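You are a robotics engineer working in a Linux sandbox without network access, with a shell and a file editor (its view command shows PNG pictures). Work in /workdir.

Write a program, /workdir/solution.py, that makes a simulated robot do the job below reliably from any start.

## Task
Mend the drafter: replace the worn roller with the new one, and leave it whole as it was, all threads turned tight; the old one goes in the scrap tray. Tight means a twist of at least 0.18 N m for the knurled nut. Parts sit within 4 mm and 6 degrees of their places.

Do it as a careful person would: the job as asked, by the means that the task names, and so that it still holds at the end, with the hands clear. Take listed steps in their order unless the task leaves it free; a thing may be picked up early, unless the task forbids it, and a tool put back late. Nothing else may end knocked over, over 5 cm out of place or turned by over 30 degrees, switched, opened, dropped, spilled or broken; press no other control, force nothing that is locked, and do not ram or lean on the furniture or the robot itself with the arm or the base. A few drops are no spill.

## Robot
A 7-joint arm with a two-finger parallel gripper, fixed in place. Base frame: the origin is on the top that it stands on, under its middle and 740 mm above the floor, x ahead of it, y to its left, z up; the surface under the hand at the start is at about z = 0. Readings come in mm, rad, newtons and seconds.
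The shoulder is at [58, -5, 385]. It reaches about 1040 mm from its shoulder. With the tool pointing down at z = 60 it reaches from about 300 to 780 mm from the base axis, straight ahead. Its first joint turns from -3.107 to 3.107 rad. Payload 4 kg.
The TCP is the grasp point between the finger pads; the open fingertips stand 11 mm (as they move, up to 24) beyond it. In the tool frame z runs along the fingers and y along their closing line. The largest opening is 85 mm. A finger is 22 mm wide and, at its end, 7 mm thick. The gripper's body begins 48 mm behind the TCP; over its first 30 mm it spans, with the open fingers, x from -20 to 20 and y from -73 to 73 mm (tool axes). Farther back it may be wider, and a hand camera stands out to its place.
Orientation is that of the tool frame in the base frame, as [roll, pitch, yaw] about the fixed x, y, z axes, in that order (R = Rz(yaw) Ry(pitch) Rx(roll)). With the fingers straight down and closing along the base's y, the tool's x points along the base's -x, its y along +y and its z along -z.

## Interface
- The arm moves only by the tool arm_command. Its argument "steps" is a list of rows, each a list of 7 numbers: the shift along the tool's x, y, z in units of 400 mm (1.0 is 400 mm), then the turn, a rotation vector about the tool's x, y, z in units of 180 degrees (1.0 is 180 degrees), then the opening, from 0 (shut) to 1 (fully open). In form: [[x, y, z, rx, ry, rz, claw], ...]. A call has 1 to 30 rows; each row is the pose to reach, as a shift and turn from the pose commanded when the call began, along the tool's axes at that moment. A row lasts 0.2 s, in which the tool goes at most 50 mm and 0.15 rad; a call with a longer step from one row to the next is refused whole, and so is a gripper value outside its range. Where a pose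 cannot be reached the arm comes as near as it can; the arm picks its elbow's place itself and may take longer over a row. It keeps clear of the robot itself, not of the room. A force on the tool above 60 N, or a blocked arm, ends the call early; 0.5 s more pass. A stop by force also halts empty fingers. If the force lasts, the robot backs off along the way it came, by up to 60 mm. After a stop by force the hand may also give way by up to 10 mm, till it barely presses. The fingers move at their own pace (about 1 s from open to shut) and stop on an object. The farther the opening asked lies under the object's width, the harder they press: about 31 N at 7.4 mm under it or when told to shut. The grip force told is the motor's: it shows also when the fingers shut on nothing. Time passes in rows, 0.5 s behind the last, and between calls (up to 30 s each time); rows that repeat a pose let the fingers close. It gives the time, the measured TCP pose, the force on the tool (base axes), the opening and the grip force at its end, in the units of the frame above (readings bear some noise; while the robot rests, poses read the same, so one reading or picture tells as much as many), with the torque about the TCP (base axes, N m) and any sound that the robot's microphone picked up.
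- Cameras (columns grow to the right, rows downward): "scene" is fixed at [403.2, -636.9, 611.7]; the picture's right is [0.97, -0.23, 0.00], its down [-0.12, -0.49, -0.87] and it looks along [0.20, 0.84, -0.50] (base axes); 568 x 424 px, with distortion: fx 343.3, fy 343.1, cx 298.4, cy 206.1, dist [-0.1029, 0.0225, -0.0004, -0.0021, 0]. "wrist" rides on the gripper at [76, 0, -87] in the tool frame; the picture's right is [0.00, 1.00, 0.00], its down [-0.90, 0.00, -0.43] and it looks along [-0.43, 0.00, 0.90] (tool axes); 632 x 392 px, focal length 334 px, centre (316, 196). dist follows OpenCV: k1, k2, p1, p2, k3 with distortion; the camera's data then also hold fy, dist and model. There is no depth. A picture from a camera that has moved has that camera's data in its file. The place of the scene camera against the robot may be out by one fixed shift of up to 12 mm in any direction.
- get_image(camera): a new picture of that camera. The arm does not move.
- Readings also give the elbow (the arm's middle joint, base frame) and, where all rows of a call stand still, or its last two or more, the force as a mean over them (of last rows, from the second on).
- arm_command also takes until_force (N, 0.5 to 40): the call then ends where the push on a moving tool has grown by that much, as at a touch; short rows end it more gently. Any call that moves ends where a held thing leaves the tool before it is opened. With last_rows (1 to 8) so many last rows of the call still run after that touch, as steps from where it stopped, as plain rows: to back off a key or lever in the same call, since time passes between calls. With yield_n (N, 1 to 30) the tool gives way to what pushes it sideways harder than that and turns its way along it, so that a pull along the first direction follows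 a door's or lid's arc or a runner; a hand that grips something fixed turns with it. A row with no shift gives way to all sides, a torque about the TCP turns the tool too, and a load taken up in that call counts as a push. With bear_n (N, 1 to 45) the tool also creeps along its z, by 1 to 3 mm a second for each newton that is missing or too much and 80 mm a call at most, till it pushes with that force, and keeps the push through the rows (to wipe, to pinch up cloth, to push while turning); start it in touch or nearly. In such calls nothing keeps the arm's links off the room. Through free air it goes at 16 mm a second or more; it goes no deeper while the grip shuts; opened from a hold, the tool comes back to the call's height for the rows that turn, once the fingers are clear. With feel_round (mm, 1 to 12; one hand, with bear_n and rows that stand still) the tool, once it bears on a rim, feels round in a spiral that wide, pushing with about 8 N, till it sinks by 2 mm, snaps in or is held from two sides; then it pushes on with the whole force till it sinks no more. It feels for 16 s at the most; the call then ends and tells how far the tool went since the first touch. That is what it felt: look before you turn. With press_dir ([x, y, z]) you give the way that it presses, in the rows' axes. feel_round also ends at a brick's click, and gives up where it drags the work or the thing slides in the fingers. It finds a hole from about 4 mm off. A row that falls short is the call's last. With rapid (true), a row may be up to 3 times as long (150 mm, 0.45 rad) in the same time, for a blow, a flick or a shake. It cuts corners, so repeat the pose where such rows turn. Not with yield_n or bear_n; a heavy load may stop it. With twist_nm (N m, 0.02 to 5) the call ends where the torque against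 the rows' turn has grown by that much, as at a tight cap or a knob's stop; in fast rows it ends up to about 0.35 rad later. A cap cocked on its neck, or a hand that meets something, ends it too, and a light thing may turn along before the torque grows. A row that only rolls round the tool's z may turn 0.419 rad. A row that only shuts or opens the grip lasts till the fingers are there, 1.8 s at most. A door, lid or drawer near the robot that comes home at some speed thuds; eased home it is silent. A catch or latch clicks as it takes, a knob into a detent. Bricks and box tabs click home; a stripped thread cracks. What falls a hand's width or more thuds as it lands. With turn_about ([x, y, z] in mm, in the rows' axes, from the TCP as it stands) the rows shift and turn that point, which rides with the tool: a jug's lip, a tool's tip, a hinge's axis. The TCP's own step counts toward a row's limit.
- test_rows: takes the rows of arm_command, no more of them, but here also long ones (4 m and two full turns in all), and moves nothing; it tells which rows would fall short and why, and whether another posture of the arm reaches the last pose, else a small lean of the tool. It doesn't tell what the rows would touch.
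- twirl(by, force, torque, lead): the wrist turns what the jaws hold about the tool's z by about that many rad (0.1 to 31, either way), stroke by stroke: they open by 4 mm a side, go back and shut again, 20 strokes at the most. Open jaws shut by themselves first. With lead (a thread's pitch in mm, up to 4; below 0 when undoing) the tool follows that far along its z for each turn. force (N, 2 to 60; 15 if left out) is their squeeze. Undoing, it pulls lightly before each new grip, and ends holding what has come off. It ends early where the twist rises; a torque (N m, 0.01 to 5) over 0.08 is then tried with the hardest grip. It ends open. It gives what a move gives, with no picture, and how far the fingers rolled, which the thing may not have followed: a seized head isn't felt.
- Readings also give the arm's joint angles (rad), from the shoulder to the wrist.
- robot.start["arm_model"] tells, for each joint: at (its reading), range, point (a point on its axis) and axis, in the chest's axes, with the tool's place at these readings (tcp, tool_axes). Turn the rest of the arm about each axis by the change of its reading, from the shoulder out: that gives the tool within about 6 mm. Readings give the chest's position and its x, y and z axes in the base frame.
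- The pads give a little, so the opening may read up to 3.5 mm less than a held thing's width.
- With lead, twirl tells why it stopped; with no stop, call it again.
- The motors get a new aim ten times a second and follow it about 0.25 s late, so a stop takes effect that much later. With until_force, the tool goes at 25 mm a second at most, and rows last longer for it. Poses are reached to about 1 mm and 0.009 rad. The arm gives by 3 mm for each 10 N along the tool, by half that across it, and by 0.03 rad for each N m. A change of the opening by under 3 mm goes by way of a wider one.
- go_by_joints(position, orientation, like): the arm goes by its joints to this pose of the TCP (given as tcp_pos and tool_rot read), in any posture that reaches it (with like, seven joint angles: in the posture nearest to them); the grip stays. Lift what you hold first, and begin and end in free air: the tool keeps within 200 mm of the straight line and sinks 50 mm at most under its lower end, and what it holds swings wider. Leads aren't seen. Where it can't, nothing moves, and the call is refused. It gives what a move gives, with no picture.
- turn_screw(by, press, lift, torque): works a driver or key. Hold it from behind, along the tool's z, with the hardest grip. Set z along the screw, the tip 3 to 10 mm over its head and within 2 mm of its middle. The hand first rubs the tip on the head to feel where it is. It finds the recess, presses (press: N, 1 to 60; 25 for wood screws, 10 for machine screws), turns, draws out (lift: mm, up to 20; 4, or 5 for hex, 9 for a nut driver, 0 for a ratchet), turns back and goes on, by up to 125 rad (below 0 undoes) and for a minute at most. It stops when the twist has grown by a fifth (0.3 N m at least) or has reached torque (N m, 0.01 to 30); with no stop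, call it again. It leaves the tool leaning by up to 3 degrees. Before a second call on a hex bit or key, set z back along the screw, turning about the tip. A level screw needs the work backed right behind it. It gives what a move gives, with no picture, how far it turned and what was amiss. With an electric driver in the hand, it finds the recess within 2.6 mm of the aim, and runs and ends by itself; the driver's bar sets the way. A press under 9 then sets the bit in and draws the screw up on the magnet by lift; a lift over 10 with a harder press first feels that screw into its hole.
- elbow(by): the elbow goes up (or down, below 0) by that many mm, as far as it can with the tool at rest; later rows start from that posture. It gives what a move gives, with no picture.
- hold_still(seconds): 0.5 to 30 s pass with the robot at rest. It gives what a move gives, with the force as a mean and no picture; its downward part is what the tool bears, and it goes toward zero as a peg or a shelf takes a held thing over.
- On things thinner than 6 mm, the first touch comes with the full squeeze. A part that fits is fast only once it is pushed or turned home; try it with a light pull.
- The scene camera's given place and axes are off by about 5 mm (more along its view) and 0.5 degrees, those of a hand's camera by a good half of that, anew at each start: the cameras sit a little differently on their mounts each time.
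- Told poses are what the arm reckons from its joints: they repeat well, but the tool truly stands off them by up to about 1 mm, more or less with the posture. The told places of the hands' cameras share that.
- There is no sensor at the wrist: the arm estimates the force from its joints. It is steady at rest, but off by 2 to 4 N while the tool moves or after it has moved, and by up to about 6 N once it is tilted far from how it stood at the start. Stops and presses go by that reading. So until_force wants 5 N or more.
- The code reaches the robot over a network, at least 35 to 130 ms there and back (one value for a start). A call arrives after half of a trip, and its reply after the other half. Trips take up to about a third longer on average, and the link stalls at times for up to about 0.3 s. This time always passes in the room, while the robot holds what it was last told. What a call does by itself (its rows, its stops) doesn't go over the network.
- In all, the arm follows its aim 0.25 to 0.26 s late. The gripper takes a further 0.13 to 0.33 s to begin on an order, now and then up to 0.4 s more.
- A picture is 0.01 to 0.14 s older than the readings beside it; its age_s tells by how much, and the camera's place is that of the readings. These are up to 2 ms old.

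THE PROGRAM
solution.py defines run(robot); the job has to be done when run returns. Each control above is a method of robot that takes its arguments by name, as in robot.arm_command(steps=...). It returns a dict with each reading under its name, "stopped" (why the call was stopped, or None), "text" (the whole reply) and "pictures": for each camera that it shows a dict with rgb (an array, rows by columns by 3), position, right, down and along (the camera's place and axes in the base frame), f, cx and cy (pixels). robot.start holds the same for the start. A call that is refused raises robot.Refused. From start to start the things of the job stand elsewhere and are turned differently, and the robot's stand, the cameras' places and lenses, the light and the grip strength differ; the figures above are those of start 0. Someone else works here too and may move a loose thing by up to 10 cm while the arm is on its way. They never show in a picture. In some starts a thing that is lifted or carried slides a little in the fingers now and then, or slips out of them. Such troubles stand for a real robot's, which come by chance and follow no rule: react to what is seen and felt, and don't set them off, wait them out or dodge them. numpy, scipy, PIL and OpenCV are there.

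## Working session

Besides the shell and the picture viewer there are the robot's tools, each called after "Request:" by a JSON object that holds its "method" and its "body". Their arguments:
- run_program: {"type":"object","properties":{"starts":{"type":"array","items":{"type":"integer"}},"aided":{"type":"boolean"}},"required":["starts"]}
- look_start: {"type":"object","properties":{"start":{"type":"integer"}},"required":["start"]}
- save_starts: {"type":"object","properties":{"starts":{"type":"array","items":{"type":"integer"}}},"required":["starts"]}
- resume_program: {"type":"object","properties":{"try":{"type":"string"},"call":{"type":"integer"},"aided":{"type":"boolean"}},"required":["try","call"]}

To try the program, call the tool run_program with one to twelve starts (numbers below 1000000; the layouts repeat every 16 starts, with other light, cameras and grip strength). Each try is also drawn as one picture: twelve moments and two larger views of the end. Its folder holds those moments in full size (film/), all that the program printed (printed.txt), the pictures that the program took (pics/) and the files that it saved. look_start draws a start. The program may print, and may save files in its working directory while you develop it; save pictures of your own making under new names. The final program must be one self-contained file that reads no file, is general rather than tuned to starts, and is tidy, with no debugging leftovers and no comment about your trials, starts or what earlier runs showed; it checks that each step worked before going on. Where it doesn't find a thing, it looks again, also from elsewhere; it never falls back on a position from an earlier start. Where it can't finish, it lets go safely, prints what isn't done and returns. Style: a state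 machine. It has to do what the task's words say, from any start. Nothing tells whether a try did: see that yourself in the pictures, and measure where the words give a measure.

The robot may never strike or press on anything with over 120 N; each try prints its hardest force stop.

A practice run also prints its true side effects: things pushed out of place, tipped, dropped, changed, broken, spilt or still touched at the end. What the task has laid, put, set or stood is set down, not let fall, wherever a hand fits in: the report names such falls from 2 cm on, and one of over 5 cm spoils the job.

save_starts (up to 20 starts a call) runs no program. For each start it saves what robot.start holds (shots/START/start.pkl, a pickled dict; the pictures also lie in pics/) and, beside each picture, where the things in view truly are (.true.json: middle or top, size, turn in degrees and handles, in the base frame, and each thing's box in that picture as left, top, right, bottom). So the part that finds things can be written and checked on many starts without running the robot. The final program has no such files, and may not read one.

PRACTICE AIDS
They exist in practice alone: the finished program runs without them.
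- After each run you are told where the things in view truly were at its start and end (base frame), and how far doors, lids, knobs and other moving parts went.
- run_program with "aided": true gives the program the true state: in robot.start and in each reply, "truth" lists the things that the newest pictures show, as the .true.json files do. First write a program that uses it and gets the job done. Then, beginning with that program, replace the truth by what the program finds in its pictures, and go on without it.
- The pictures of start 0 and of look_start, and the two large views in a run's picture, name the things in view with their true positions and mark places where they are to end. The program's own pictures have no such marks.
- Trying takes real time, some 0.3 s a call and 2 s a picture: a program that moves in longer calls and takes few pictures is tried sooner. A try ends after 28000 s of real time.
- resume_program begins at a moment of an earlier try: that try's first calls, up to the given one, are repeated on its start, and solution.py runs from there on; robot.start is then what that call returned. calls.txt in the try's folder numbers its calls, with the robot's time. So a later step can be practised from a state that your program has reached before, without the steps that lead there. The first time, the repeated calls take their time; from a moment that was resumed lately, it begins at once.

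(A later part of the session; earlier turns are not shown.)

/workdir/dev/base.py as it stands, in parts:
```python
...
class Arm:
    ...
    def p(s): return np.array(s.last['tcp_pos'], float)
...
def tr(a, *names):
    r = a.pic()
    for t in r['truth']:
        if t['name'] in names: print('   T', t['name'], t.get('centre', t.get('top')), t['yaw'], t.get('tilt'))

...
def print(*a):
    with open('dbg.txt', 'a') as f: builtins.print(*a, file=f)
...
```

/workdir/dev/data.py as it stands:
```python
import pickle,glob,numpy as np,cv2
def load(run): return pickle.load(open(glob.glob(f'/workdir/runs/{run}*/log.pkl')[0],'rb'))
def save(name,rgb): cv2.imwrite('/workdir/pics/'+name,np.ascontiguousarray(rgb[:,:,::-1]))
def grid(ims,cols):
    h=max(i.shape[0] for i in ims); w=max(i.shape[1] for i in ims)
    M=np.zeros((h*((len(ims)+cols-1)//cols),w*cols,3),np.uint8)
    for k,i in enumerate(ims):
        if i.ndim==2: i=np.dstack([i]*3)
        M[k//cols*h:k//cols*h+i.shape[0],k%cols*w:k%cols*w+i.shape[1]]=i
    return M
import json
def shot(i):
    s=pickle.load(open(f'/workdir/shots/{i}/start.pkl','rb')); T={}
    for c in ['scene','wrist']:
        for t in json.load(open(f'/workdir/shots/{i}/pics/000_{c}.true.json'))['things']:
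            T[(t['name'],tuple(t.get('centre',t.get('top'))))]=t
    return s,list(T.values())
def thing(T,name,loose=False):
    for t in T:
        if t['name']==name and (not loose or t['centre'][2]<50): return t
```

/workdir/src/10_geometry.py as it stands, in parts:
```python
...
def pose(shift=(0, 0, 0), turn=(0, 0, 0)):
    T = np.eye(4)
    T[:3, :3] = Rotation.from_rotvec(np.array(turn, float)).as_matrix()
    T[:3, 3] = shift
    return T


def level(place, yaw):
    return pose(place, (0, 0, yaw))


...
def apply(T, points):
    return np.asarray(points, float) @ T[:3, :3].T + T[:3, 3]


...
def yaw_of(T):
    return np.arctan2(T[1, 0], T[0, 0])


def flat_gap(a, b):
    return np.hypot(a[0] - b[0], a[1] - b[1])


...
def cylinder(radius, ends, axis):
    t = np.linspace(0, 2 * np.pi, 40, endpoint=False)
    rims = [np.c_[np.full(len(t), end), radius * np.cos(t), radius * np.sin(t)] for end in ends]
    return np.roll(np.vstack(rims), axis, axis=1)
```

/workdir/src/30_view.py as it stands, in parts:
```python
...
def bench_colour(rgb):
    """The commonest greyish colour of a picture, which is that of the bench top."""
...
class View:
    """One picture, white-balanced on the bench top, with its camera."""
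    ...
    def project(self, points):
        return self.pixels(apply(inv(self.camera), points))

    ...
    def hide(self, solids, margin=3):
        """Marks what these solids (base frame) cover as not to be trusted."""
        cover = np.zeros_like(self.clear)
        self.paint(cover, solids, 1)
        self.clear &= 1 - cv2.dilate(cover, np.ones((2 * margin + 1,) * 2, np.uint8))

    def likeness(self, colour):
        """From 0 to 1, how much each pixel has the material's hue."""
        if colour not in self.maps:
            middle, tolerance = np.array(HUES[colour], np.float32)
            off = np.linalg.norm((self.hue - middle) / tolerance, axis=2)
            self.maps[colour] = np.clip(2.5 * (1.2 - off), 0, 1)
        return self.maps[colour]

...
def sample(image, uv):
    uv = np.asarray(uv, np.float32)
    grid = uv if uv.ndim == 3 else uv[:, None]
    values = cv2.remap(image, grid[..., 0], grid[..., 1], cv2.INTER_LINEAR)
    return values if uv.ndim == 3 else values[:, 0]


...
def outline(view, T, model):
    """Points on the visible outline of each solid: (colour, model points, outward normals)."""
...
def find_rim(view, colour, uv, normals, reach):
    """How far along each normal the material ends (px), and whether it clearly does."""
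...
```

View /workdir/pics/m_survey.png

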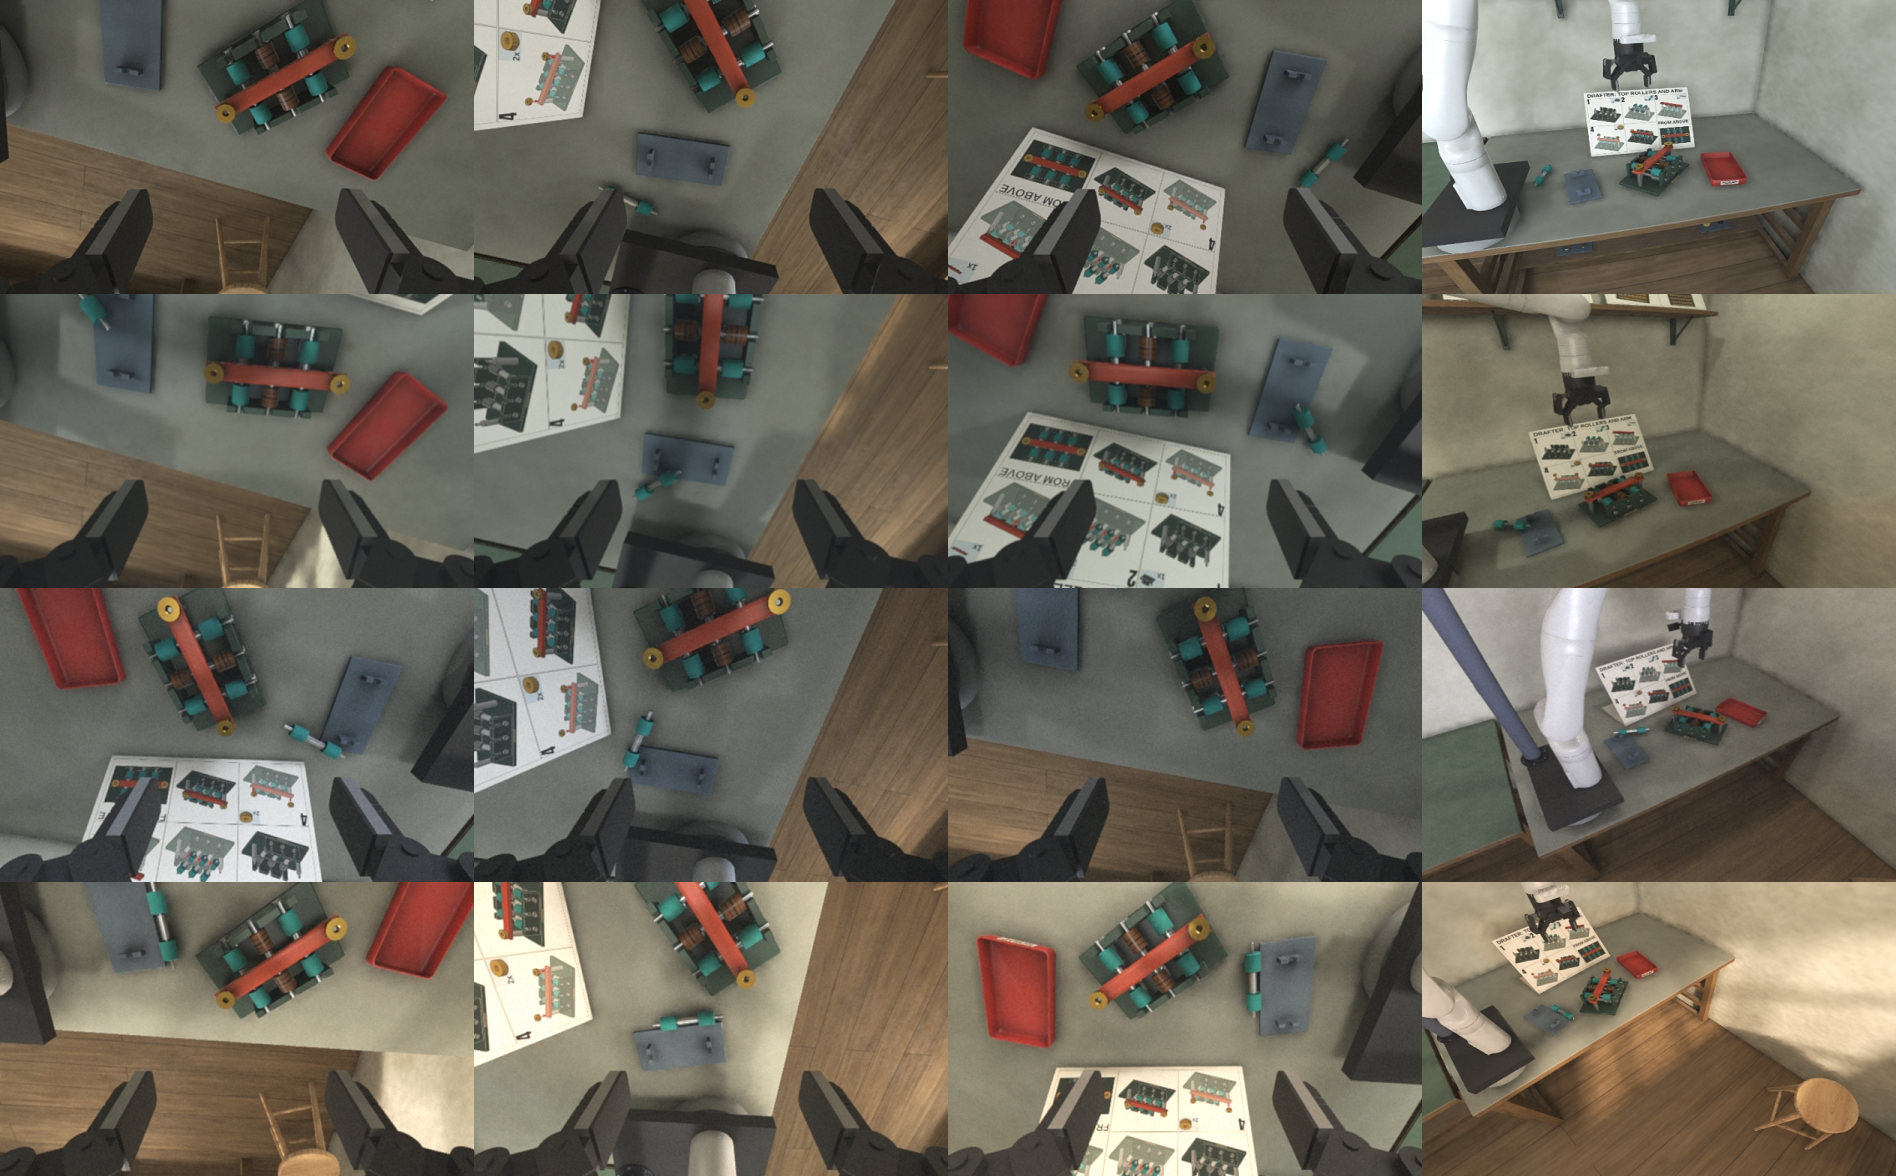

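```bash
cd /workdir && cat > dev/stats.py <<'E'
import sys; sys.path.insert(0,'dev')
from data import *
def wrap(a): return (a+180)%360-180
def loc(t,p):
    y=np.radians(t['yaw']); c=np.array(t.get('centre',t.get('top'))[:2]); d=np.array(p[:2])-c
    return np.array([d@[np.cos(y),np.sin(y)],d@[-np.sin(y),np.cos(y)]]).round()
for i in range(56):
    s,T=shot(i); st=thing(T,'drafter stand'); tr=thing(T,'draft scrap'); ro=thing(T,'roller',True); le=thing(T,'drafter leaflet')
    pol=lambda p:(round(np.hypot(p[0]-60,p[1])),round(np.degrees(np.arctan2(p[1],p[0]-60))))
    o=f'{i:2d} q2 {s["joint angles"][1]:.1f} q3 {s["joint angles"][2]:.1f} st {pol(st["centre"])} {st["yaw"]:.0f}'
    if i>=16: o=f'{i:2d}'
    if tr and i<16: r,a=pol(tr['top']); o+=f' tray {r},{a} skew {wrap(2*(tr["yaw"]-a))/2:.0f}'
    if ro: r,a=pol(ro['centre']); o+=f' | rol {r},{a} z{ro["centre"][2]:.0f} skew {wrap(2*(ro["yaw"]+90-a))/2:.0f} inst {loc(st,ro["centre"])} {wrap(2*(ro["yaw"]+90-st["yaw"]))/2:.0f}'+(f' leaf {loc(le,ro["centre"])}' if le else '')
    print(o)
E
python3 dev/stats.py
```

```text
 0 q2 0.4 q3 -1.1 st (499, 19) 48 tray 718,10 skew -18 | rol 248,69 z14 skew 8 inst [-203.  334.] 29 leaf [-370. -226.]
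 1 q2 0.4 q3 -0.9 st (407, -7) -27 tray 674,-6 skew 1 | rol 272,-66 z14 skew 37 inst [-170. -312.] -2 leaf [-346. -463.]
 2 q2 0.5 q3 -0.1 st (547, 58) -18 tray 792,61 skew -14 | rol 434,81 z14 skew 45 inst [-197. -103.] -36 leaf [-124. -287.]
 3 q2 0.3 q3 -0.1 st (492, 29) 33 tray 707,47 skew 14 | rol 474,51 z14 skew 83 inst [-39. 184.] -79 leaf [  32. -226.]
 4 q2 0.6 q3 -0.1 st (526, 19) 14 tray 766,10 skew -24 | rol 248,49 z20 skew -84 inst [-320.   96.] -49 leaf [-343. -193.]
 5 q2 0.6 q3 -0.8 st (556, 84) 60 tray 831,89 skew 22 | rol 309,92 z23 skew 61 inst [-246.  -62.] -87 leaf [-230. -292.]
 6 q2 0.5 q3 -1.0 st (527, 16) -20 tray 755,10 skew -16 | rol 359,9 z14 skew 66 inst [-112. -136.] -85
 7 q2 0.8 q3 -1.3 st (445, 19) 27 tray 704,12 skew 12 | rol 312,37 z14 skew 53 inst [-134.  112.] 63
 8 q2 0.4 q3 -0.1 st (474, 57) 34 tray 761,56 skew -10 | rol 437,84 z18 skew -34 inst [-152.  145.] 16 leaf [-226. -183.]
 9 q2 0.5 q3 -0.1 st (494, 11) -38 tray 754,11 skew -9 | rol 327,44 z20 skew 67 inst [-276.  -51.] -31 leaf [-200. -195.]
10 q2 0.6 q3 0.1 st (568, -89) -72 tray 828,-82 skew 21 | rol 278,-77 z23 skew -12 inst [-267.  138.] -17 leaf [-321. -290.]
11 q2 0.5 q3 0.0 st (498, 13) -55 tray 722,8 skew 10 | rol 324,41 z20 skew -55 inst [-224. -139.] 41 leaf [-218. -155.]
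12 q2 0.6 q3 0.6 st (502, 13) -4 tray 772,9 skew -11 | rol 255,11 z23 skew -2 inst [-235.  -78.] 13
13 q2 0.5 q3 0.5 st (530, -2) -20 tray 786,2 skew -2 | rol 303,-9 z20 skew -54 inst [-206. -109.] -43
14 q2 0.7 q3 -1.0 st (442, 4) 38 tray 703,10 skew -18 | rol 260,15 z14 skew 87 inst [-129.  144.] 64 leaf [-213. -292.]
15 q2 0.7 q3 -0.5 st (553, 13) -19 tray 795,11 skew -2 | rol 352,41 z20 skew -49 inst [-289.    7.] 11 leaf [-224. -210.]
16 | rol 248,69 z14 skew 8 inst [-203.  334.] 29 leaf [-370. -226.]
17 | rol 272,-66 z14 skew 37 inst [-170. -312.] -2
18 | rol 434,81 z14 skew 45 inst [-197. -103.] -36
19 | rol 474,51 z14 skew 83 inst [-39. 184.] -79 leaf [  32. -226.]
20 | rol 248,49 z20 skew -84 inst [-320.   96.] -49 leaf [-343. -194.]
21 | rol 309,92 z23 skew 61 inst [-246.  -62.] -87
22 | rol 359,9 z14 skew 66 inst [-112. -136.] -85 leaf [-149. -350.]
23 | rol 312,37 z14 skew 53 inst [-134.  112.] 63 leaf [-172. -231.]
24 | rol 437,84 z18 skew -34 inst [-152.  145.] 16
25 | rol 327,44 z20 skew 67 inst [-277.  -50.] -31 leaf [-200. -194.]
26 | rol 278,-77 z23 skew -12 inst [-267.  138.] -17 leaf [-321. -290.]
27 | rol 324,41 z20 skew -55 inst [-224. -139.] 41
28 | rol 255,11 z23 skew -2 inst [-235.  -79.] 13
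29 | rol 303,-9 z20 skew -54 inst [-206. -109.] -43 leaf [-244. -325.]
30 | rol 260,15 z14 skew 87 inst [-129.  144.] 64
31 | rol 352,41 z20 skew -49 inst [-289.    7.] 11 leaf [-224. -210.]
32 | rol 248,69 z14 skew 8 inst [-203.  334.] 29 leaf [-370. -226.]
33 | rol 272,-66 z14 skew 37 inst [-170. -312.] -2
34 | rol 434,81 z14 skew 45 inst [-197. -103.] -36
35 | rol 474,51 z14 skew 83 inst [-39. 184.] -79
36 | rol 248,49 z20 skew -84 inst [-320.   96.] -49 leaf [-343. -193.]
37 | rol 309,92 z23 skew 61 inst [-246.  -62.] -87
38 | rol 359,9 z14 skew 66 inst [-112. -136.] -85 leaf [-149. -350.]
39 | rol 312,37 z14 skew 53 inst [-134.  112.] 63
40 | rol 437,84 z18 skew -34 inst [-152.  145.] 16
41 | rol 327,44 z20 skew 67 inst [-276.  -51.] -31
42 | rol 278,-77 z23 skew -12 inst [-267.  138.] -17
43 | rol 324,41 z20 skew -55 inst [-224. -139.] 41
44 | rol 255,11 z23 skew -2 inst [-235.  -78.] 13
45 | rol 303,-9 z20 skew -54 inst [-206. -109.] -43
46 | rol 260,15 z14 skew 87 inst [-129.  144.] 64
47 | rol 352,41 z20 skew -49 inst [-289.    7.] 11 leaf [-224. -210.]
48 | rol 248,69 z14 skew 8 inst [-203.  334.] 29
49 | rol 272,-66 z14 skew 37 inst [-170. -312.] -2 leaf [-364. -459.]
50 | rol 434,81 z14 skew 45 inst [-197. -103.] -36
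51 | rol 474,51 z14 skew 83 inst [-39. 184.] -79 leaf [  32. -226.]
52 | rol 248,49 z20 skew -84 inst [-320.   96.] -49
53 | rol 309,92 z23 skew 61 inst [-246.  -62.] -87
54 | rol 359,9 z14 skew 66 inst [-112. -136.] -85
55 | rol 312,37 z14 skew 53 inst [-134.  112.] 63 leaf [-172. -231.]
```

```bash
cd /workdir && cat > src/20_parts.py <<'E'

# ---------------------------------------------------------------- the parts

# A convex piece of a model. Its outline is looked for if it has a colour, and then only from
# `above` mm over its middle upward. A model lists its solids from the lowest to the highest.
Solid = namedtuple("Solid", "points colour above hollow", defaults=(None, -99, False))

# radius and length: of the ground it covers; width: between the pads; hold: the TCP in the
# part's frame; rest: the height of its middle on a flat surface; turns: its headings in the hand.
Kind = namedtuple("Kind", "model radius length width hold rest turns")

SIDES = (-1, 1)
PITCH = 1.25
TRAY_FLOOR = 4.0


def roller(colour, radius):
    shaft = [Solid(cylinder(4, (-72, 72), 0)), Solid(cylinder(7, (-22, 22), 0))]
    cots = [Solid(cylinder(radius, (s * 22.3, s * 53.8), 0), colour, -6) for s in SIDES]
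    return Kind(shaft + cots, radius, 144, 13.7, (0, 0, 15), radius, 2)


NEW_ROLLER = roller("teal", 13.9)
WORN_ROLLER = roller("brown", 13.2)
BAR = Kind([Solid(box((-108, 108), (-13, 13), (-1.5, 10)), "orange")]
           + [Solid(cylinder(4.6, (10, 10), 2) + (s * 94, 0, 0), "orange", hollow=True) for s in SIDES],
           13, 216, 26.0, (-28, 0, 22), 10, 2)
NUT = Kind([Solid(cylinder(14.6, (-8, 8), 2), "gold")], 15, 30, 29.4, (0, 0, 19.5), 8, 12)
TRAY = [Solid(box((-97, 97), (-57, 57), (0, 32)), "red")]
FRAME = ([Solid(box((-114.3, 114.3), (-74.5, 74.5), (0, 11.5)), "dark", 0)]
         + [Solid(cylinder(8, (8, 78), 2) + (s * 94, 0, 0)) for s in SIDES]
         + [Solid(box((-75, 75), (s * 57, s * 72), (8, 73))) for s in SIDES])

# Where the parts sit, in the frame of the drafter's stand.
ROLLER_SEATS = [level((x, 0, 62.3), np.pi / 2) for x in (-50, 0, 50)]
BAR_SEAT = level((0, 0, 80), 0)
NUT_SEATS = [level((s * 94, 0, 98), 0) for s in SIDES]


def moved(model, T):
    return [solid._replace(points=apply(T, solid.points)) for solid in model]


def assembly(seated):
    """The model of the stand with these (kind, seat) pairs on it."""
    model = list(FRAME)
    for kind, seat in sorted(seated, key=lambda pair: pair[1][2, 3]):
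        solids = [solid for solid in kind.model if not solid.hollow]
        if kind is NUT:  # its side mirrors the bar, so only its top rim counts
            solids = [solid._replace(above=7) for solid in solids]
        model += moved(solids, seat)
    return model


WHOLE = assembly([(NEW_ROLLER, seat) for seat in ROLLER_SEATS] + [(BAR, BAR_SEAT)]
                 + [(NUT, seat) for seat in NUT_SEATS])
E
cat > src/35_search.py <<'E'


# ---------------------------------------------------------------- searching the bench

class Plan:
    """A square grid on which views are laid together as if seen from straight above."""

    def __init__(self, centre, half, cell=3.0):
        steps = np.arange(-half, half + cell, cell)
        self.cell = cell
        self.xy = np.dstack(np.meshgrid(centre[0] + steps, centre[1] + steps))

    def layer(self, views, image_of, height):
        """The mean of the views' images on a level plane; 0 where none of them sees it."""
        points = np.dstack([self.xy, np.full(self.xy.shape[:2], height)]).reshape(-1, 3)
        total = count = 0
        for view in views:
            uv = view.project(points).reshape(self.xy.shape)
            seen = sample(view.clear, uv).astype(np.float32)
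            total, count = total + seen * sample(image_of(view), uv), count + seen
        return total / np.maximum(count, 1)

    def stencil(self, solids, yaw):
        """A filter that answers 1 to a colour that fills these solids and ends around them."""
        half = int((max(np.hypot(*solid.points[:, :2].T).max() for solid in solids) + 20) / self.cell)
        inside = np.zeros((2 * half + 1,) * 2, np.uint8)
        for solid in solids:
            corners = apply(level((0, 0, 0), yaw), solid.points)[:, :2] / self.cell + half
            cv2.fillConvexPoly(inside, cv2.convexHull(np.round(corners).astype(np.int32)), 1)
        away = cv2.distanceTransform(1 - inside, cv2.DIST_L2, 3) * self.cell
        around = (away > 6) & (away < 18)
        return (inside / inside.sum() - around / around.sum()).astype(np.float32)

    def search(self, views, model, height, count=3):
        """The level poses at this height where the model's colours match best, with scores."""
        layers = []
        for colour in sorted({solid.colour for solid in model} & set(HUES)):
            solids = [solid for solid in model if solid.colour == colour and not solid.hollow]
            middle = height + np.mean([solid.points[:, 2].mean() for solid in solids])
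            layers.append((self.layer(views, lambda view: view.likeness(colour), middle), solids))
        yaws = np.arange(0, np.pi, np.pi / 36)
        scores = np.array([np.mean([cv2.filter2D(image, -1, self.stencil(solids, yaw),
                                                 borderType=cv2.BORDER_CONSTANT)
                                    for image, solids in layers], axis=0) for yaw in yaws])
        best, found = scores.max(axis=0), []
        for _ in range(count):
            cell = np.unravel_index(np.argmax(best), best.shape)
            yaw = yaws[np.argmax(scores[:, cell[0], cell[1]])]
            found.append((best[cell], level((*self.xy[cell], height), yaw)))
            best[np.linalg.norm(self.xy - self.xy[cell], axis=2) < 30] = -1
        return found
E
cat > src/00_head.py <<'E'
"""Replaces the drafter's worn roller with the new one and closes the drafter again."""
from collections import namedtuple
from enum import Enum

E
cat > dev/lib.py <<'E'
import sys,glob,time; sys.path.insert(0,'/workdir/dev')
from data import *
for _f in sorted(glob.glob('/workdir/src/*.py')): exec(compile(open(_f).read(),_f,'exec'))
np.set_printoptions(precision=2,suppress=True,linewidth=170)
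def tool(st):
    T=pose(st['tcp_pos']); T[:3,:3]=Rotation.from_euler('xyz',st['tool_rot']).as_matrix(); return T
def fingers_(w):
    tip=24.2-13.2*(w/85)**2.7; out=[]
    for s in (-1,1):
        out+=[box((-11,11),(s*w/2,s*(w/2+8)),(tip-38,tip)), np.vstack([box((-14,14),(s*(w/2+2),s*(w/2+16)),(tip-30,tip-45)),box((-20,20),(s*10,s*73),(-48,-60))])]
    return out
def mk(e,grey=None,mount=None):
    v=View(e['pic'],grey); T=tool(e['state'])
    if e['pic'].get('dist') is None: v.hide([apply(T,f) for f in fingers_(e['state']['grip_width'])])
    if mount is not None: v.camera=v.camera@mount
    return v
def draw(v,T,m,z=1,im=None):
    if im is None: im=cv2.resize(np.clip(v.rgb,0,255).astype(np.uint8),None,fx=z,fy=z,interpolation=cv2.INTER_CUBIC)
    for col,pts,n in outline(v,T,m):
        uv=v.project(apply(T,pts)); off,g=find_rim(v,col,uv,n,2)
        for q,o,gg in zip(uv,off,g): cv2.circle(im,tuple(np.round((q+.5)*z-.5).astype(int)),1 if z>1 else 0,(255,255,255) if gg and abs(o)<1 else (255,0,255),-1)
    return im
def ypi(a): return (a+90)%180-90
E
cat > dev/t_search.py <<'E'
from lib import *
bad=0
for i in range(56):
    s,T=shot(i); st=thing(T,'drafter stand')
    sc=View(s['pictures']['scene']); wr=mk(dict(pic=s['pictures']['wrist'],state=s))
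    P=Plan((60,0),760,4.); o=f'{i} {s["chest position"]} q2 {s["joint angles"][1]:.1f}'
    for V in ([sc],[wr]):
        t=time.time(); F=P.search(V,WHOLE,0)
        o+=' | '+' '.join(f'{a:.2f}/{flat_gap(b[:3,3],st["centre"]):.0f}' for a,b in F[:2])+f' {ypi(np.degrees(yaw_of(F[0][1]))-st["yaw"]):.0f}'
    print(o)
print(time.time()-t)
E
python3 dev/t_search.py
```

```text
0 [0.0, 0.1, 385.0] q2 0.4 | 0.61/8 0.26/51 2 | 0.66/1 0.29/51 2
1 [-0.0, 0.0, 384.6] q2 0.4 | 0.57/12 0.25/61 2 | 0.67/6 0.28/48 -3
2 [-0.1, 0.1, 384.8] q2 0.5 | 0.64/6 0.28/53 -2 | 0.54/3 0.28/50 3
3 [-0.1, 0.1, 384.9] q2 0.3 | 0.62/7 0.27/53 2 | 0.66/5 0.29/54 -3
4 [0.0, 0.0, 384.9] q2 0.6 | 0.55/15 0.22/64 1 | 0.17/145 0.17/122 -74
5 [-0.0, 0.0, 384.7] q2 0.6 | 0.63/6 0.29/53 0 | 0.27/12 0.21/110 0
6 [0.1, 0.2, 384.9] q2 0.5 | 0.48/35 0.21/91 0 | 0.67/1 0.29/46 0
7 [0.0, -0.1, 384.9] q2 0.8 | 0.59/23 0.26/46 3 | 0.45/4 0.29/48 3
8 [0.1, 0.1, 384.8] q2 0.4 | 0.67/1 0.29/50 1 | 0.70/3 0.29/48 1
9 [0.1, -0.2, 384.7] q2 0.5 | 0.48/16 0.20/22 -2 | 0.67/5 0.29/52 -2
10 [-0.1, -0.1, 384.8] q2 0.6 | 0.50/16 0.27/34 2 | 0.18/8 0.16/188 2
11 [0.1, -0.1, 384.8] q2 0.5 | 0.56/15 0.23/63 0 | 0.68/4 0.29/48 0
12 [0.2, -0.0, 384.6] q2 0.6 | 0.52/32 0.21/66 -1 | 0.38/6 0.22/62 4
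13 [-0.1, 0.1, 384.8] q2 0.5 | 0.47/6 0.19/192 0 | 0.54/3 0.27/48 0
14 [0.0, -0.1, 384.9] q2 0.7 | 0.60/8 0.27/52 2 | 0.49/4 0.27/52 2
15 [0.2, -0.1, 384.5] q2 0.7 | 0.46/16 0.18/22 -1 | 0.45/5 0.29/47 -1
16 [0.1, 0.1, 384.8] q2 0.4 | 0.57/33 0.25/83 2 | 0.55/3 0.24/179 2
17 [-0.0, 0.0, 384.9] q2 0.2 | 0.59/19 0.26/56 2 | 0.39/16 0.25/56 2
18 [0.1, 0.1, 384.7] q2 0.6 | 0.58/9 0.28/57 -2 | 0.17/4 0.17/30 3
19 [-0.1, 0.1, 384.6] q2 0.5 | 0.52/13 0.25/60 2 | 0.66/3 0.28/45 2
20 [-0.1, 0.0, 384.6] q2 0.6 | 0.54/13 0.23/44 1 | 0.64/3 0.26/51 1
21 [-0.0, 0.0, 384.8] q2 0.4 | 0.68/9 0.29/52 0 | 0.04/116 0.04/15 60
22 [-0.1, -0.1, 384.8] q2 0.3 | 0.55/17 0.23/54 0 | 0.12/122 0.11/203 50
23 [-0.2, 0.1, 384.8] q2 0.4 | 0.54/20 0.27/68 3 | 0.64/4 0.27/50 -2
24 [0.0, -0.2, 384.8] q2 0.3 | 0.52/15 0.26/41 1 | 0.63/3 0.27/46 1
25 [0.1, 0.1, 384.8] q2 0.5 | 0.45/21 0.18/49 3 | 0.61/5 0.29/54 -2
26 [-0.1, 0.1, 384.9] q2 0.4 | 0.53/18 0.27/59 2 | 0.07/287 0.05/358 -33
27 [0.1, -0.0, 385.0] q2 0.6 | 0.54/7 0.22/50 0 | 0.42/4 0.25/48 0
28 [0.1, -0.1, 384.7] q2 -0.7 | 0.50/37 0.20/31 -1 | 0.67/4 0.27/50 -1
29 [-0.1, -0.2, 384.8] q2 0.4 | 0.59/3 0.25/48 0 | 0.67/3 0.29/48 0
30 [-0.1, -0.1, 384.8] q2 0.6 | 0.64/13 0.28/49 2 | 0.42/2 0.26/46 2
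31 [-0.1, 0.1, 384.8] q2 0.8 | 0.56/18 0.23/49 -1 | 0.67/6 0.28/45 -1
32 [-0.1, -0.1, 384.8] q2 0.3 | 0.53/27 0.26/80 2 | 0.46/3 0.22/43 -3
33 [-0.1, -0.1, 384.9] q2 0.4 | 0.58/11 0.23/36 2 | 0.41/1 0.24/49 2
34 [0.2, -0.1, 384.9] q2 0.4 | 0.64/8 0.28/57 -2 | 0.29/12 0.21/60 3
35 [0.1, 0.2, 384.9] q2 0.5 | 0.60/13 0.26/60 -3 | 0.42/5 0.26/49 -3
36 [0.0, 0.0, 384.8] q2 0.7 | 0.54/7 0.22/43 1 | 0.66/3 0.29/48 1
37 [-0.0, 0.1, 384.9] q2 0.3 | 0.65/16 0.29/35 0 | 0.48/4 0.30/48 0
38 [-0.1, -0.0, 384.8] q2 0.5 | 0.56/7 0.23/48 0 | 0.43/7 0.26/49 0
39 [0.0, 0.0, 384.8] q2 -0.7 | 0.55/13 0.27/53 -2 | 0.60/6 0.28/45 -2
40 [0.0, 0.2, 384.7] q2 0.6 | 0.66/7 0.28/46 1 | 0.47/3 0.30/48 1
41 [0.0, 0.0, 384.7] q2 0.7 | 0.51/8 0.21/50 3 | 0.64/1 0.28/48 -2
42 [0.0, -0.1, 384.9] q2 0.5 | 0.64/4 0.28/50 2 | 0.65/4 0.29/48 2
43 [-0.0, 0.0, 384.7] q2 0.5 | 0.58/9 0.22/46 0 | 0.40/2 0.25/54 0
44 [-0.0, -0.1, 384.8] q2 0.5 | 0.52/12 0.21/35 -1 | 0.22/3 0.18/38 -1
45 [0.1, -0.0, 384.7] q2 0.5 | 0.51/27 0.19/170 0 | 0.62/3 0.27/53 0
46 [0.1, -0.1, 384.8] q2 0.5 | 0.63/7 0.27/50 2 | 0.61/2 0.29/46 -3
47 [-0.1, 0.1, 384.8] q2 0.4 | 0.56/14 0.23/37 -1 | 0.13/4 0.13/128 4
48 [-0.1, 0.0, 384.7] q2 0.5 | 0.55/19 0.27/51 2 | 0.62/3 0.30/45 -3
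49 [0.1, -0.1, 384.8] q2 0.7 | 0.61/4 0.25/54 -3 | 0.10/198 0.10/222 2
50 [0.1, -0.0, 384.9] q2 0.5 | 0.62/9 0.26/45 3 | 0.30/5 0.21/134 3
51 [0.1, -0.0, 385.0] q2 0.6 | 0.65/5 0.28/54 2 | 0.15/258 0.15/242 -58
52 [-0.0, 0.1, 384.8] q2 0.5 | 0.56/16 0.23/46 1 | 0.69/3 0.29/53 1
53 [0.1, 0.1, 384.7] q2 0.6 | 0.53/8 0.28/54 0 | 0.04/227 0.04/245 30
54 [-0.1, -0.0, 384.9] q2 0.5 | 0.51/11 0.20/57 0 | 0.37/6 0.23/94 0
55 [0.1, 0.1, 384.8] q2 0.5 | 0.61/18 0.26/63 -2 | 0.61/4 0.26/43 -2
0.9238708019256592
```

```bash
cd /workdir && cat > src/40_room.py <<'E'


class Room:
    """Where the bench top is bare and where tall things stand, from views around the stand."""

    def __init__(self, views, stand):
        self.views = views
        ring = apply(stand, [(145 * np.cos(a), 110 * np.sin(a), 0) for a in np.arange(0, 6.28, 0.1)])
        for view in views:
            light = cv2.GaussianBlur(view.light, (0, 0), 1.0)
            slope = np.hypot(cv2.Sobel(light, -1, 1, 0), cv2.Sobel(light, -1, 0, 1)) / 8
            grey = (np.abs(cv2.blur(view.hue, (3, 3))) < (0.13, 0.17)).all(axis=2) & (view.clear > 0)
            smooth = cv2.erode((grey & (slope < 0.03)).astype(np.uint8), np.ones((3, 3), np.uint8))
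            _, patches = cv2.connectedComponents(smooth, connectivity=4)
            uv = np.round(view.project(ring)).astype(int)
            uv = uv[((uv >= 0) & (uv < view.size)).all(axis=1)]
            labels, hits = np.unique(patches[uv[:, 1], uv[:, 0]], return_counts=True)
            bare = np.isin(patches, labels[(labels > 0) & (hits >= 3)]).astype(np.uint8)
            bare = cv2.dilate(bare, np.ones((5, 5), np.uint8))
            pale = grey & (bare == 0) & (light > np.median(light[grey]))
            tall = cv2.morphologyEx(pale.astype(np.uint8), cv2.MORPH_OPEN, np.ones((5, 5), np.uint8))
            tall = cv2.morphologyEx(tall, cv2.MORPH_CLOSE, np.ones((41, 41), np.uint8))
            view.bare, view.tall = bare.astype(np.float32), tall
E
cat > dev/t_room.py <<'E'
from lib import *
ims=[]
R=sorted(glob.glob('/workdir/runs/013_*'))
for r in R:
    L=load(r.split('/')[-1]+'/'); st=thing(L[0]['truth'],'drafter stand'); G=level([*st['centre'][:2],0],np.radians(st['yaw']))
    grey=bench_colour(np.vstack([e['pic']['rgb'] for e in L[:3]]))
    V=[mk(e,grey) for e in L[:3]]; Room(V,G)
    for v in V:
        im=np.clip(v.rgb,0,255); im[v.bare>0]=im[v.bare>0]*.6+(0,100,0); im[v.tall>0]=im[v.tall>0]*.6+(100,0,100)
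        ims.append(cv2.resize(im.astype(np.uint8),(316,196),interpolation=cv2.INTER_AREA))
save('m_room.png',grid(ims,6))
E
sed -i "s#glob.glob(f'/workdir/runs/{run}\*/log.pkl')\[0\]#(glob.glob(f'/workdir/runs/{run}log.pkl')+glob.glob(f'/workdir/runs/{run}*/log.pkl'))[0]#" dev/data.py && python3 dev/t_room.py
```

```text
(no output)
```

View /workdir/pics/m_room.png

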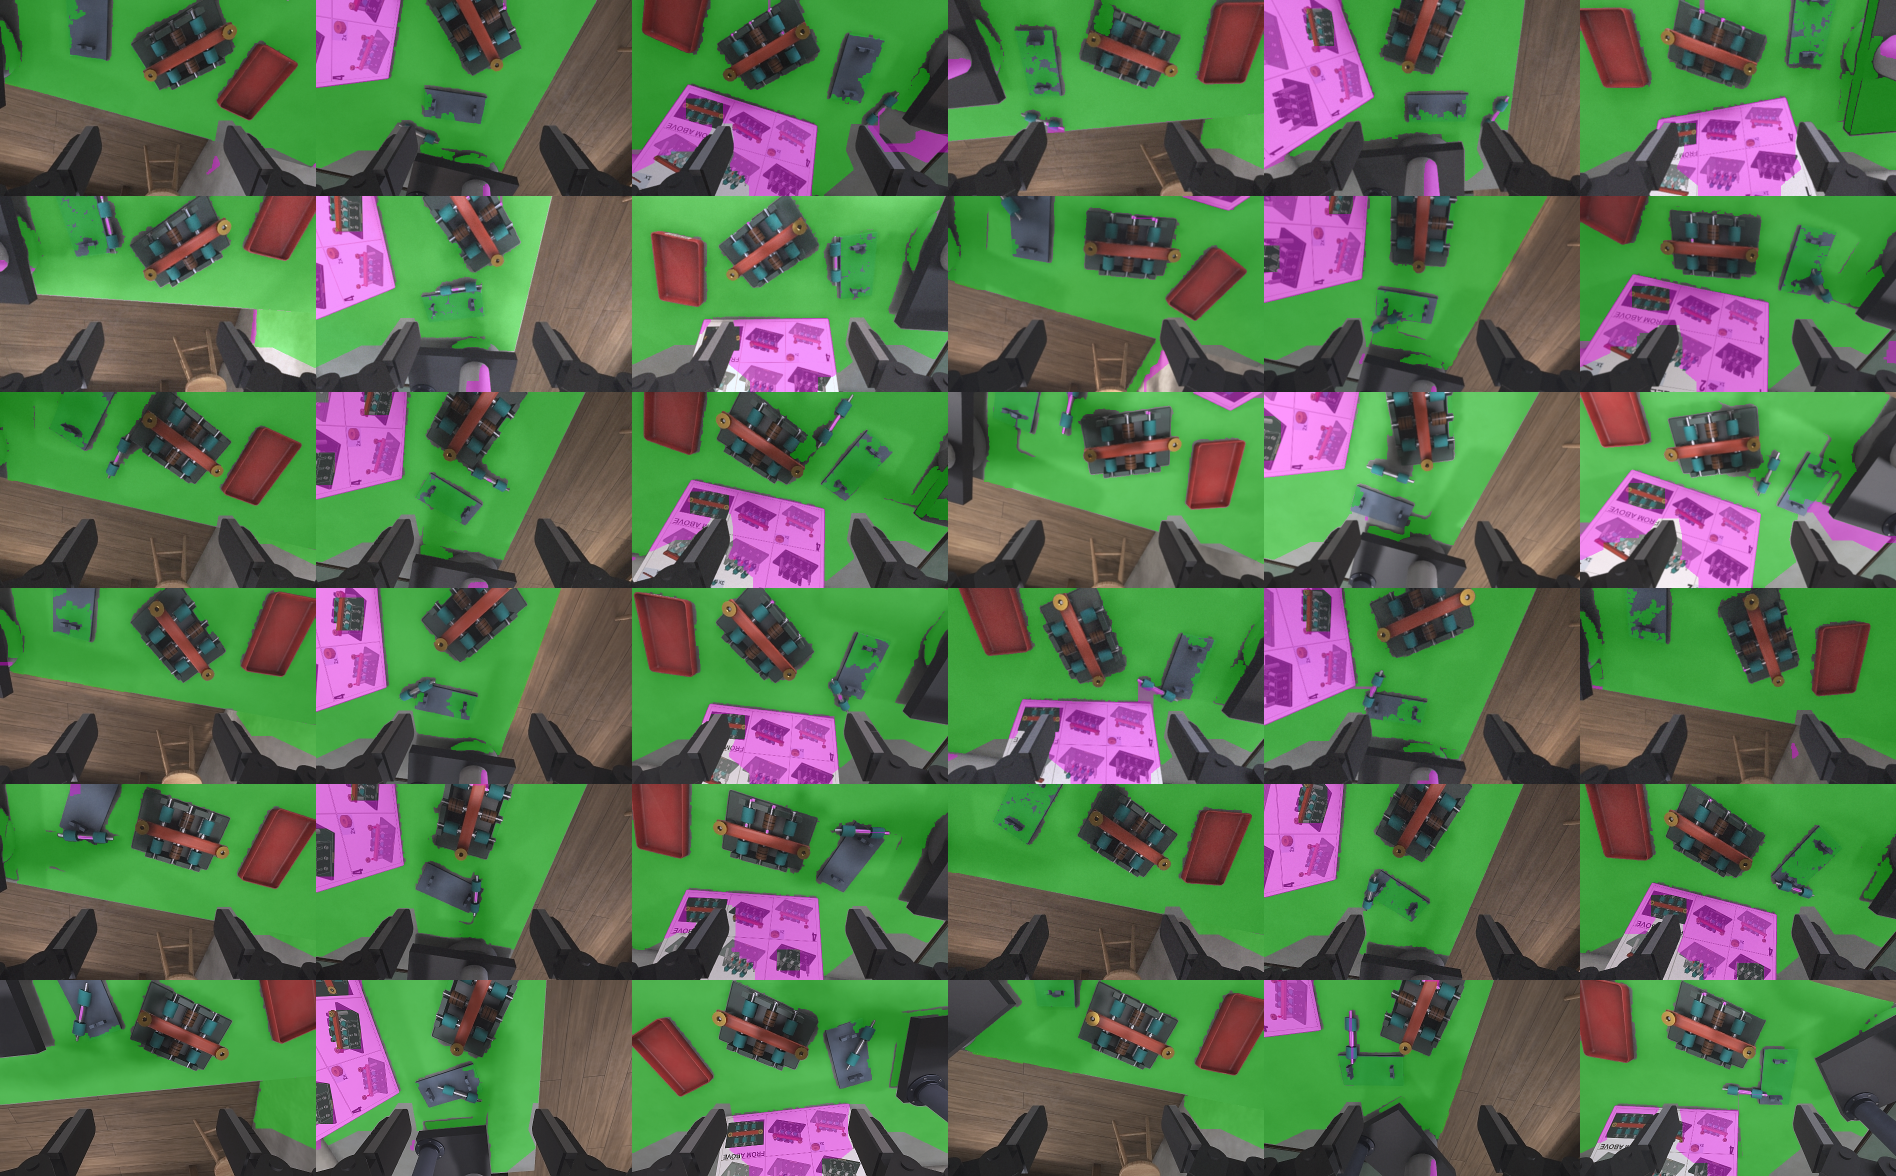

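```bash
cd /workdir && cat > src/40_room.py <<'E'


def patch(size):
    return np.ones((size, size), np.uint8)


class Room:
    """Where the bench top is bare and where tall things stand, from views around the stand."""

    def __init__(self, views, stand):
        ring = apply(stand, [(145 * np.cos(a), 110 * np.sin(a), 0) for a in np.arange(0, 6.28, 0.1)])
        bare = {view: self.bare_top(view, ring) for view in views}
        self.tall = {view: self.tall_things(view, bare[view]) for view in views}
        self.plan = Plan(stand[:3, 3], 450)
        self.bare = (self.plan.layer(views, bare.get, 0.0) > 0.6).astype(np.uint8)

    @staticmethod
    def bare_top(view, ring):
        """The even grey areas that reach up to a ring of points around the stand."""
        light = cv2.GaussianBlur(view.light, (0, 0), 1.0)
        slope = np.hypot(cv2.Sobel(light, -1, 1, 0), cv2.Sobel(light, -1, 0, 1)) / 8
        grey = (np.abs(cv2.blur(view.hue, (5, 5))) < (0.10, 0.11)).all(axis=2) & (view.clear > 0)
        even = grey & (slope < 0.03) & (light > np.median(light[grey]) - 0.6)
        _, areas = cv2.connectedComponents(cv2.erode(even.astype(np.uint8), patch(3)), connectivity=4)
        uv = np.round(view.project(ring)).astype(int)
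        uv = uv[((uv >= 0) & (uv < view.size)).all(axis=1)]
        labels, hits = np.unique(areas[uv[:, 1], uv[:, 0]], return_counts=True)
        return cv2.dilate(np.isin(areas, labels[(labels > 0) & (hits >= 3)]).astype(np.float32), patch(5))

    @staticmethod
    def tall_things(view, bare):
        """The pale areas that are not bench: paper, walls and the arm itself."""
        grey = (np.abs(cv2.blur(view.hue, (5, 5))) < 0.16).all(axis=2) & (view.clear > 0)
        pale = grey & (bare == 0) & (view.light > np.median(view.light[grey]))
        pale = cv2.morphologyEx(pale.astype(np.uint8), cv2.MORPH_OPEN, patch(7))
        return cv2.morphologyEx(pale, cv2.MORPH_CLOSE, patch(41))

    def blocked(self, points):
        """Which points lie in front of a tall thing in every view that sees them."""
        seen = free = np.zeros(len(points), bool)
        for view, tall in self.tall.items():
            uv = view.project(points)
            here = sample(view.clear, uv) > 0
            seen, free = seen | here, free | (here & (sample(tall, uv) == 0))
        return seen & ~free & (points[:, 2] < TALLEST)

    def clearance(self, taken):
        """For each cell of the plan, the distance to what is not bare or is taken by these solids."""
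        bare = self.bare.copy()
        for points in taken:
            corners = np.round((points[:, :2] - self.plan.xy[0, 0]) / self.plan.cell).astype(np.int32)
            cv2.fillConvexPoly(bare, cv2.convexHull(corners), 0)
        return cv2.distanceTransform(np.pad(bare, 1), cv2.DIST_L2, 3)[1:-1, 1:-1] * self.plan.cell
E
sed -i 's/^TRAY_FLOOR = 4.0/TRAY_FLOOR = 4.0\nTALLEST = 280.0/' src/20_parts.py
cat > dev/t_room.py <<'E'
from lib import *
ims=[]
R=sorted(glob.glob('/workdir/runs/013_*'))
for r in R:
    L=load(r.split('/')[-1]+'/'); TT=sum([e['truth'] for e in L],[]); st=thing(TT,'drafter stand'); G=level([*st['centre'][:2],0],np.radians(st['yaw']))
    grey=bench_colour(np.vstack([e['pic']['rgb'] for e in L[:3]]))
    V=[mk(e,grey) for e in L[:3]]; ro=Room(V,G); P=ro.plan
    im=np.dstack([P.layer(V,lambda v:np.ascontiguousarray(v.rgb[...,k]),0.) for k in range(3)]).clip(0,255)
    c=ro.clearance([]); im[c>0]=im[c>0]*.7+(0,40,0); im[c>40]=(0,220,0)
    b=ro.blocked(np.dstack([P.xy,np.full(c.shape,100.)]).reshape(-1,3)[:30000]); 
    pts=np.dstack([P.xy,np.full(c.shape,100.)]).reshape(-1,3); b=np.concatenate([ro.blocked(pts[i:i+30000]) for i in range(0,len(pts),30000)]).reshape(c.shape)
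    im[b]=im[b]*.5+(120,0,120)
    im=np.ascontiguousarray(im.astype(np.uint8))
    o=((np.array([60,0])-P.xy[0,0])/3).astype(int)
    for rr in (290,680): cv2.circle(im,tuple(o),rr//3,(255,255,0),1)
    ims.append(cv2.resize(im[::-1],(450,450)))
    Pl=Plan(G[:3,3],520,3.); o=r.split('_')[-1]
    t=thing(TT,'draft scrap'); F=Pl.search(V,TRAY,0); o+=' tray '+' '.join(f'{a:.2f}/{flat_gap(b[:3,3],t["top"]):.0f}' for a,b in F)
    f=Fit(V,TRAY,F[0][1],(8,8,.5,.002,.002,.1),12); o+=f' q{f.quality:.2f} {f.T[:2,3]-t["top"][:2]} {ypi(np.degrees(yaw_of(f.T))-90-t["yaw"]):.0f}'
    t=thing(TT,'roller',True); F=Pl.search(V,NEW_ROLLER.model,18); o+=' roller '+' '.join(f'{a:.2f}/{flat_gap(b[:3,3],t["centre"]):.0f}' for a,b in F)
    f=Fit(V,NEW_ROLLER.model,F[0][1],(8,8,5,1e-6,.08,.1),12); o+=f' q{f.quality:.2f} {f.T[:3,3]-t["centre"]} {ypi(np.degrees(yaw_of(f.T))-90-t["yaw"]):.0f}'
    print(o)
save('m_room.png',grid(ims,4))
E
python3 dev/t_room.py
```

```text
start0 tray 0.80/9 0.53/39 0.52/22 q0.37 [5.89 0.53] -0 roller 0.88/7 0.76/429 0.74/371 q0.64 [-0.21 -9.41  3.48] 1
start1 tray 0.83/6 0.54/25 0.52/26 q0.40 [-0.13 -3.93] -1 roller 0.78/6 0.75/336 0.74/388 q0.59 [2.09 3.45 2.44] -3
start14 tray 0.87/4 0.58/34 0.57/27 q0.89 [-1.9  -1.53] -0 roller 0.89/3 0.65/162 0.60/237 q0.97 [ 0.01 -0.31 -4.16] 1
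start20 tray 0.88/4 0.59/29 0.58/33 q0.59 [-3.21  1.16] 0 roller 0.85/1 0.70/393 0.69/286 q0.64 [-3.21  0.11 -9.88] -0
start22 tray 0.85/9 0.54/35 0.54/23 q0.47 [2.96 4.04] 0 roller 0.82/2 0.68/152 0.67/71 q0.81 [-2.51 -1.15 -8.51] 2
start23 tray 0.75/9 0.58/24 0.56/39 q0.63 [-0.67 -5.63] 0 roller 0.76/3 0.50/220 0.47/134 q0.49 [-0.89 -0.73  9.08] 1
start25 tray 0.80/5 0.54/25 0.52/28 q0.53 [ 3.35 -3.58] 0 roller 0.86/2 0.66/230 0.63/342 q0.80 [-0.02  0.78 -4.82] 20
start27 tray 0.84/6 0.59/35 0.58/29 q0.59 [ 3.66 -1.23] 0 roller 0.83/6 0.46/219 0.44/84 q0.57 [ 3.09 -4.83  9.56] -1
start28 tray 0.82/3 0.53/29 0.53/32 q0.38 [-0.96  2.15] -2 roller 0.87/7 0.69/305 0.65/200 q0.60 [-0.28  0.37 -4.28] 0
start31 tray 0.76/7 0.57/23 0.54/38 q0.32 [ 0.18 -6.01] -3 roller 0.78/4 0.41/350 0.40/72 q0.52 [ 8.65 -0.88 11.33] 1
start5 tray 0.67/3 0.58/30 0.53/49 q0.46 [3.52 6.82] -0 roller 0.85/6 0.58/315 0.57/205 q0.65 [ 0.58 -1.38  2.63] 1
start8 tray 0.69/2 0.54/28 0.50/49 q0.44 [ 0.34 -0.64] -2 roller 0.87/2 0.64/257 0.63/176 q0.72 [2.61 1.5  4.08] -1
```

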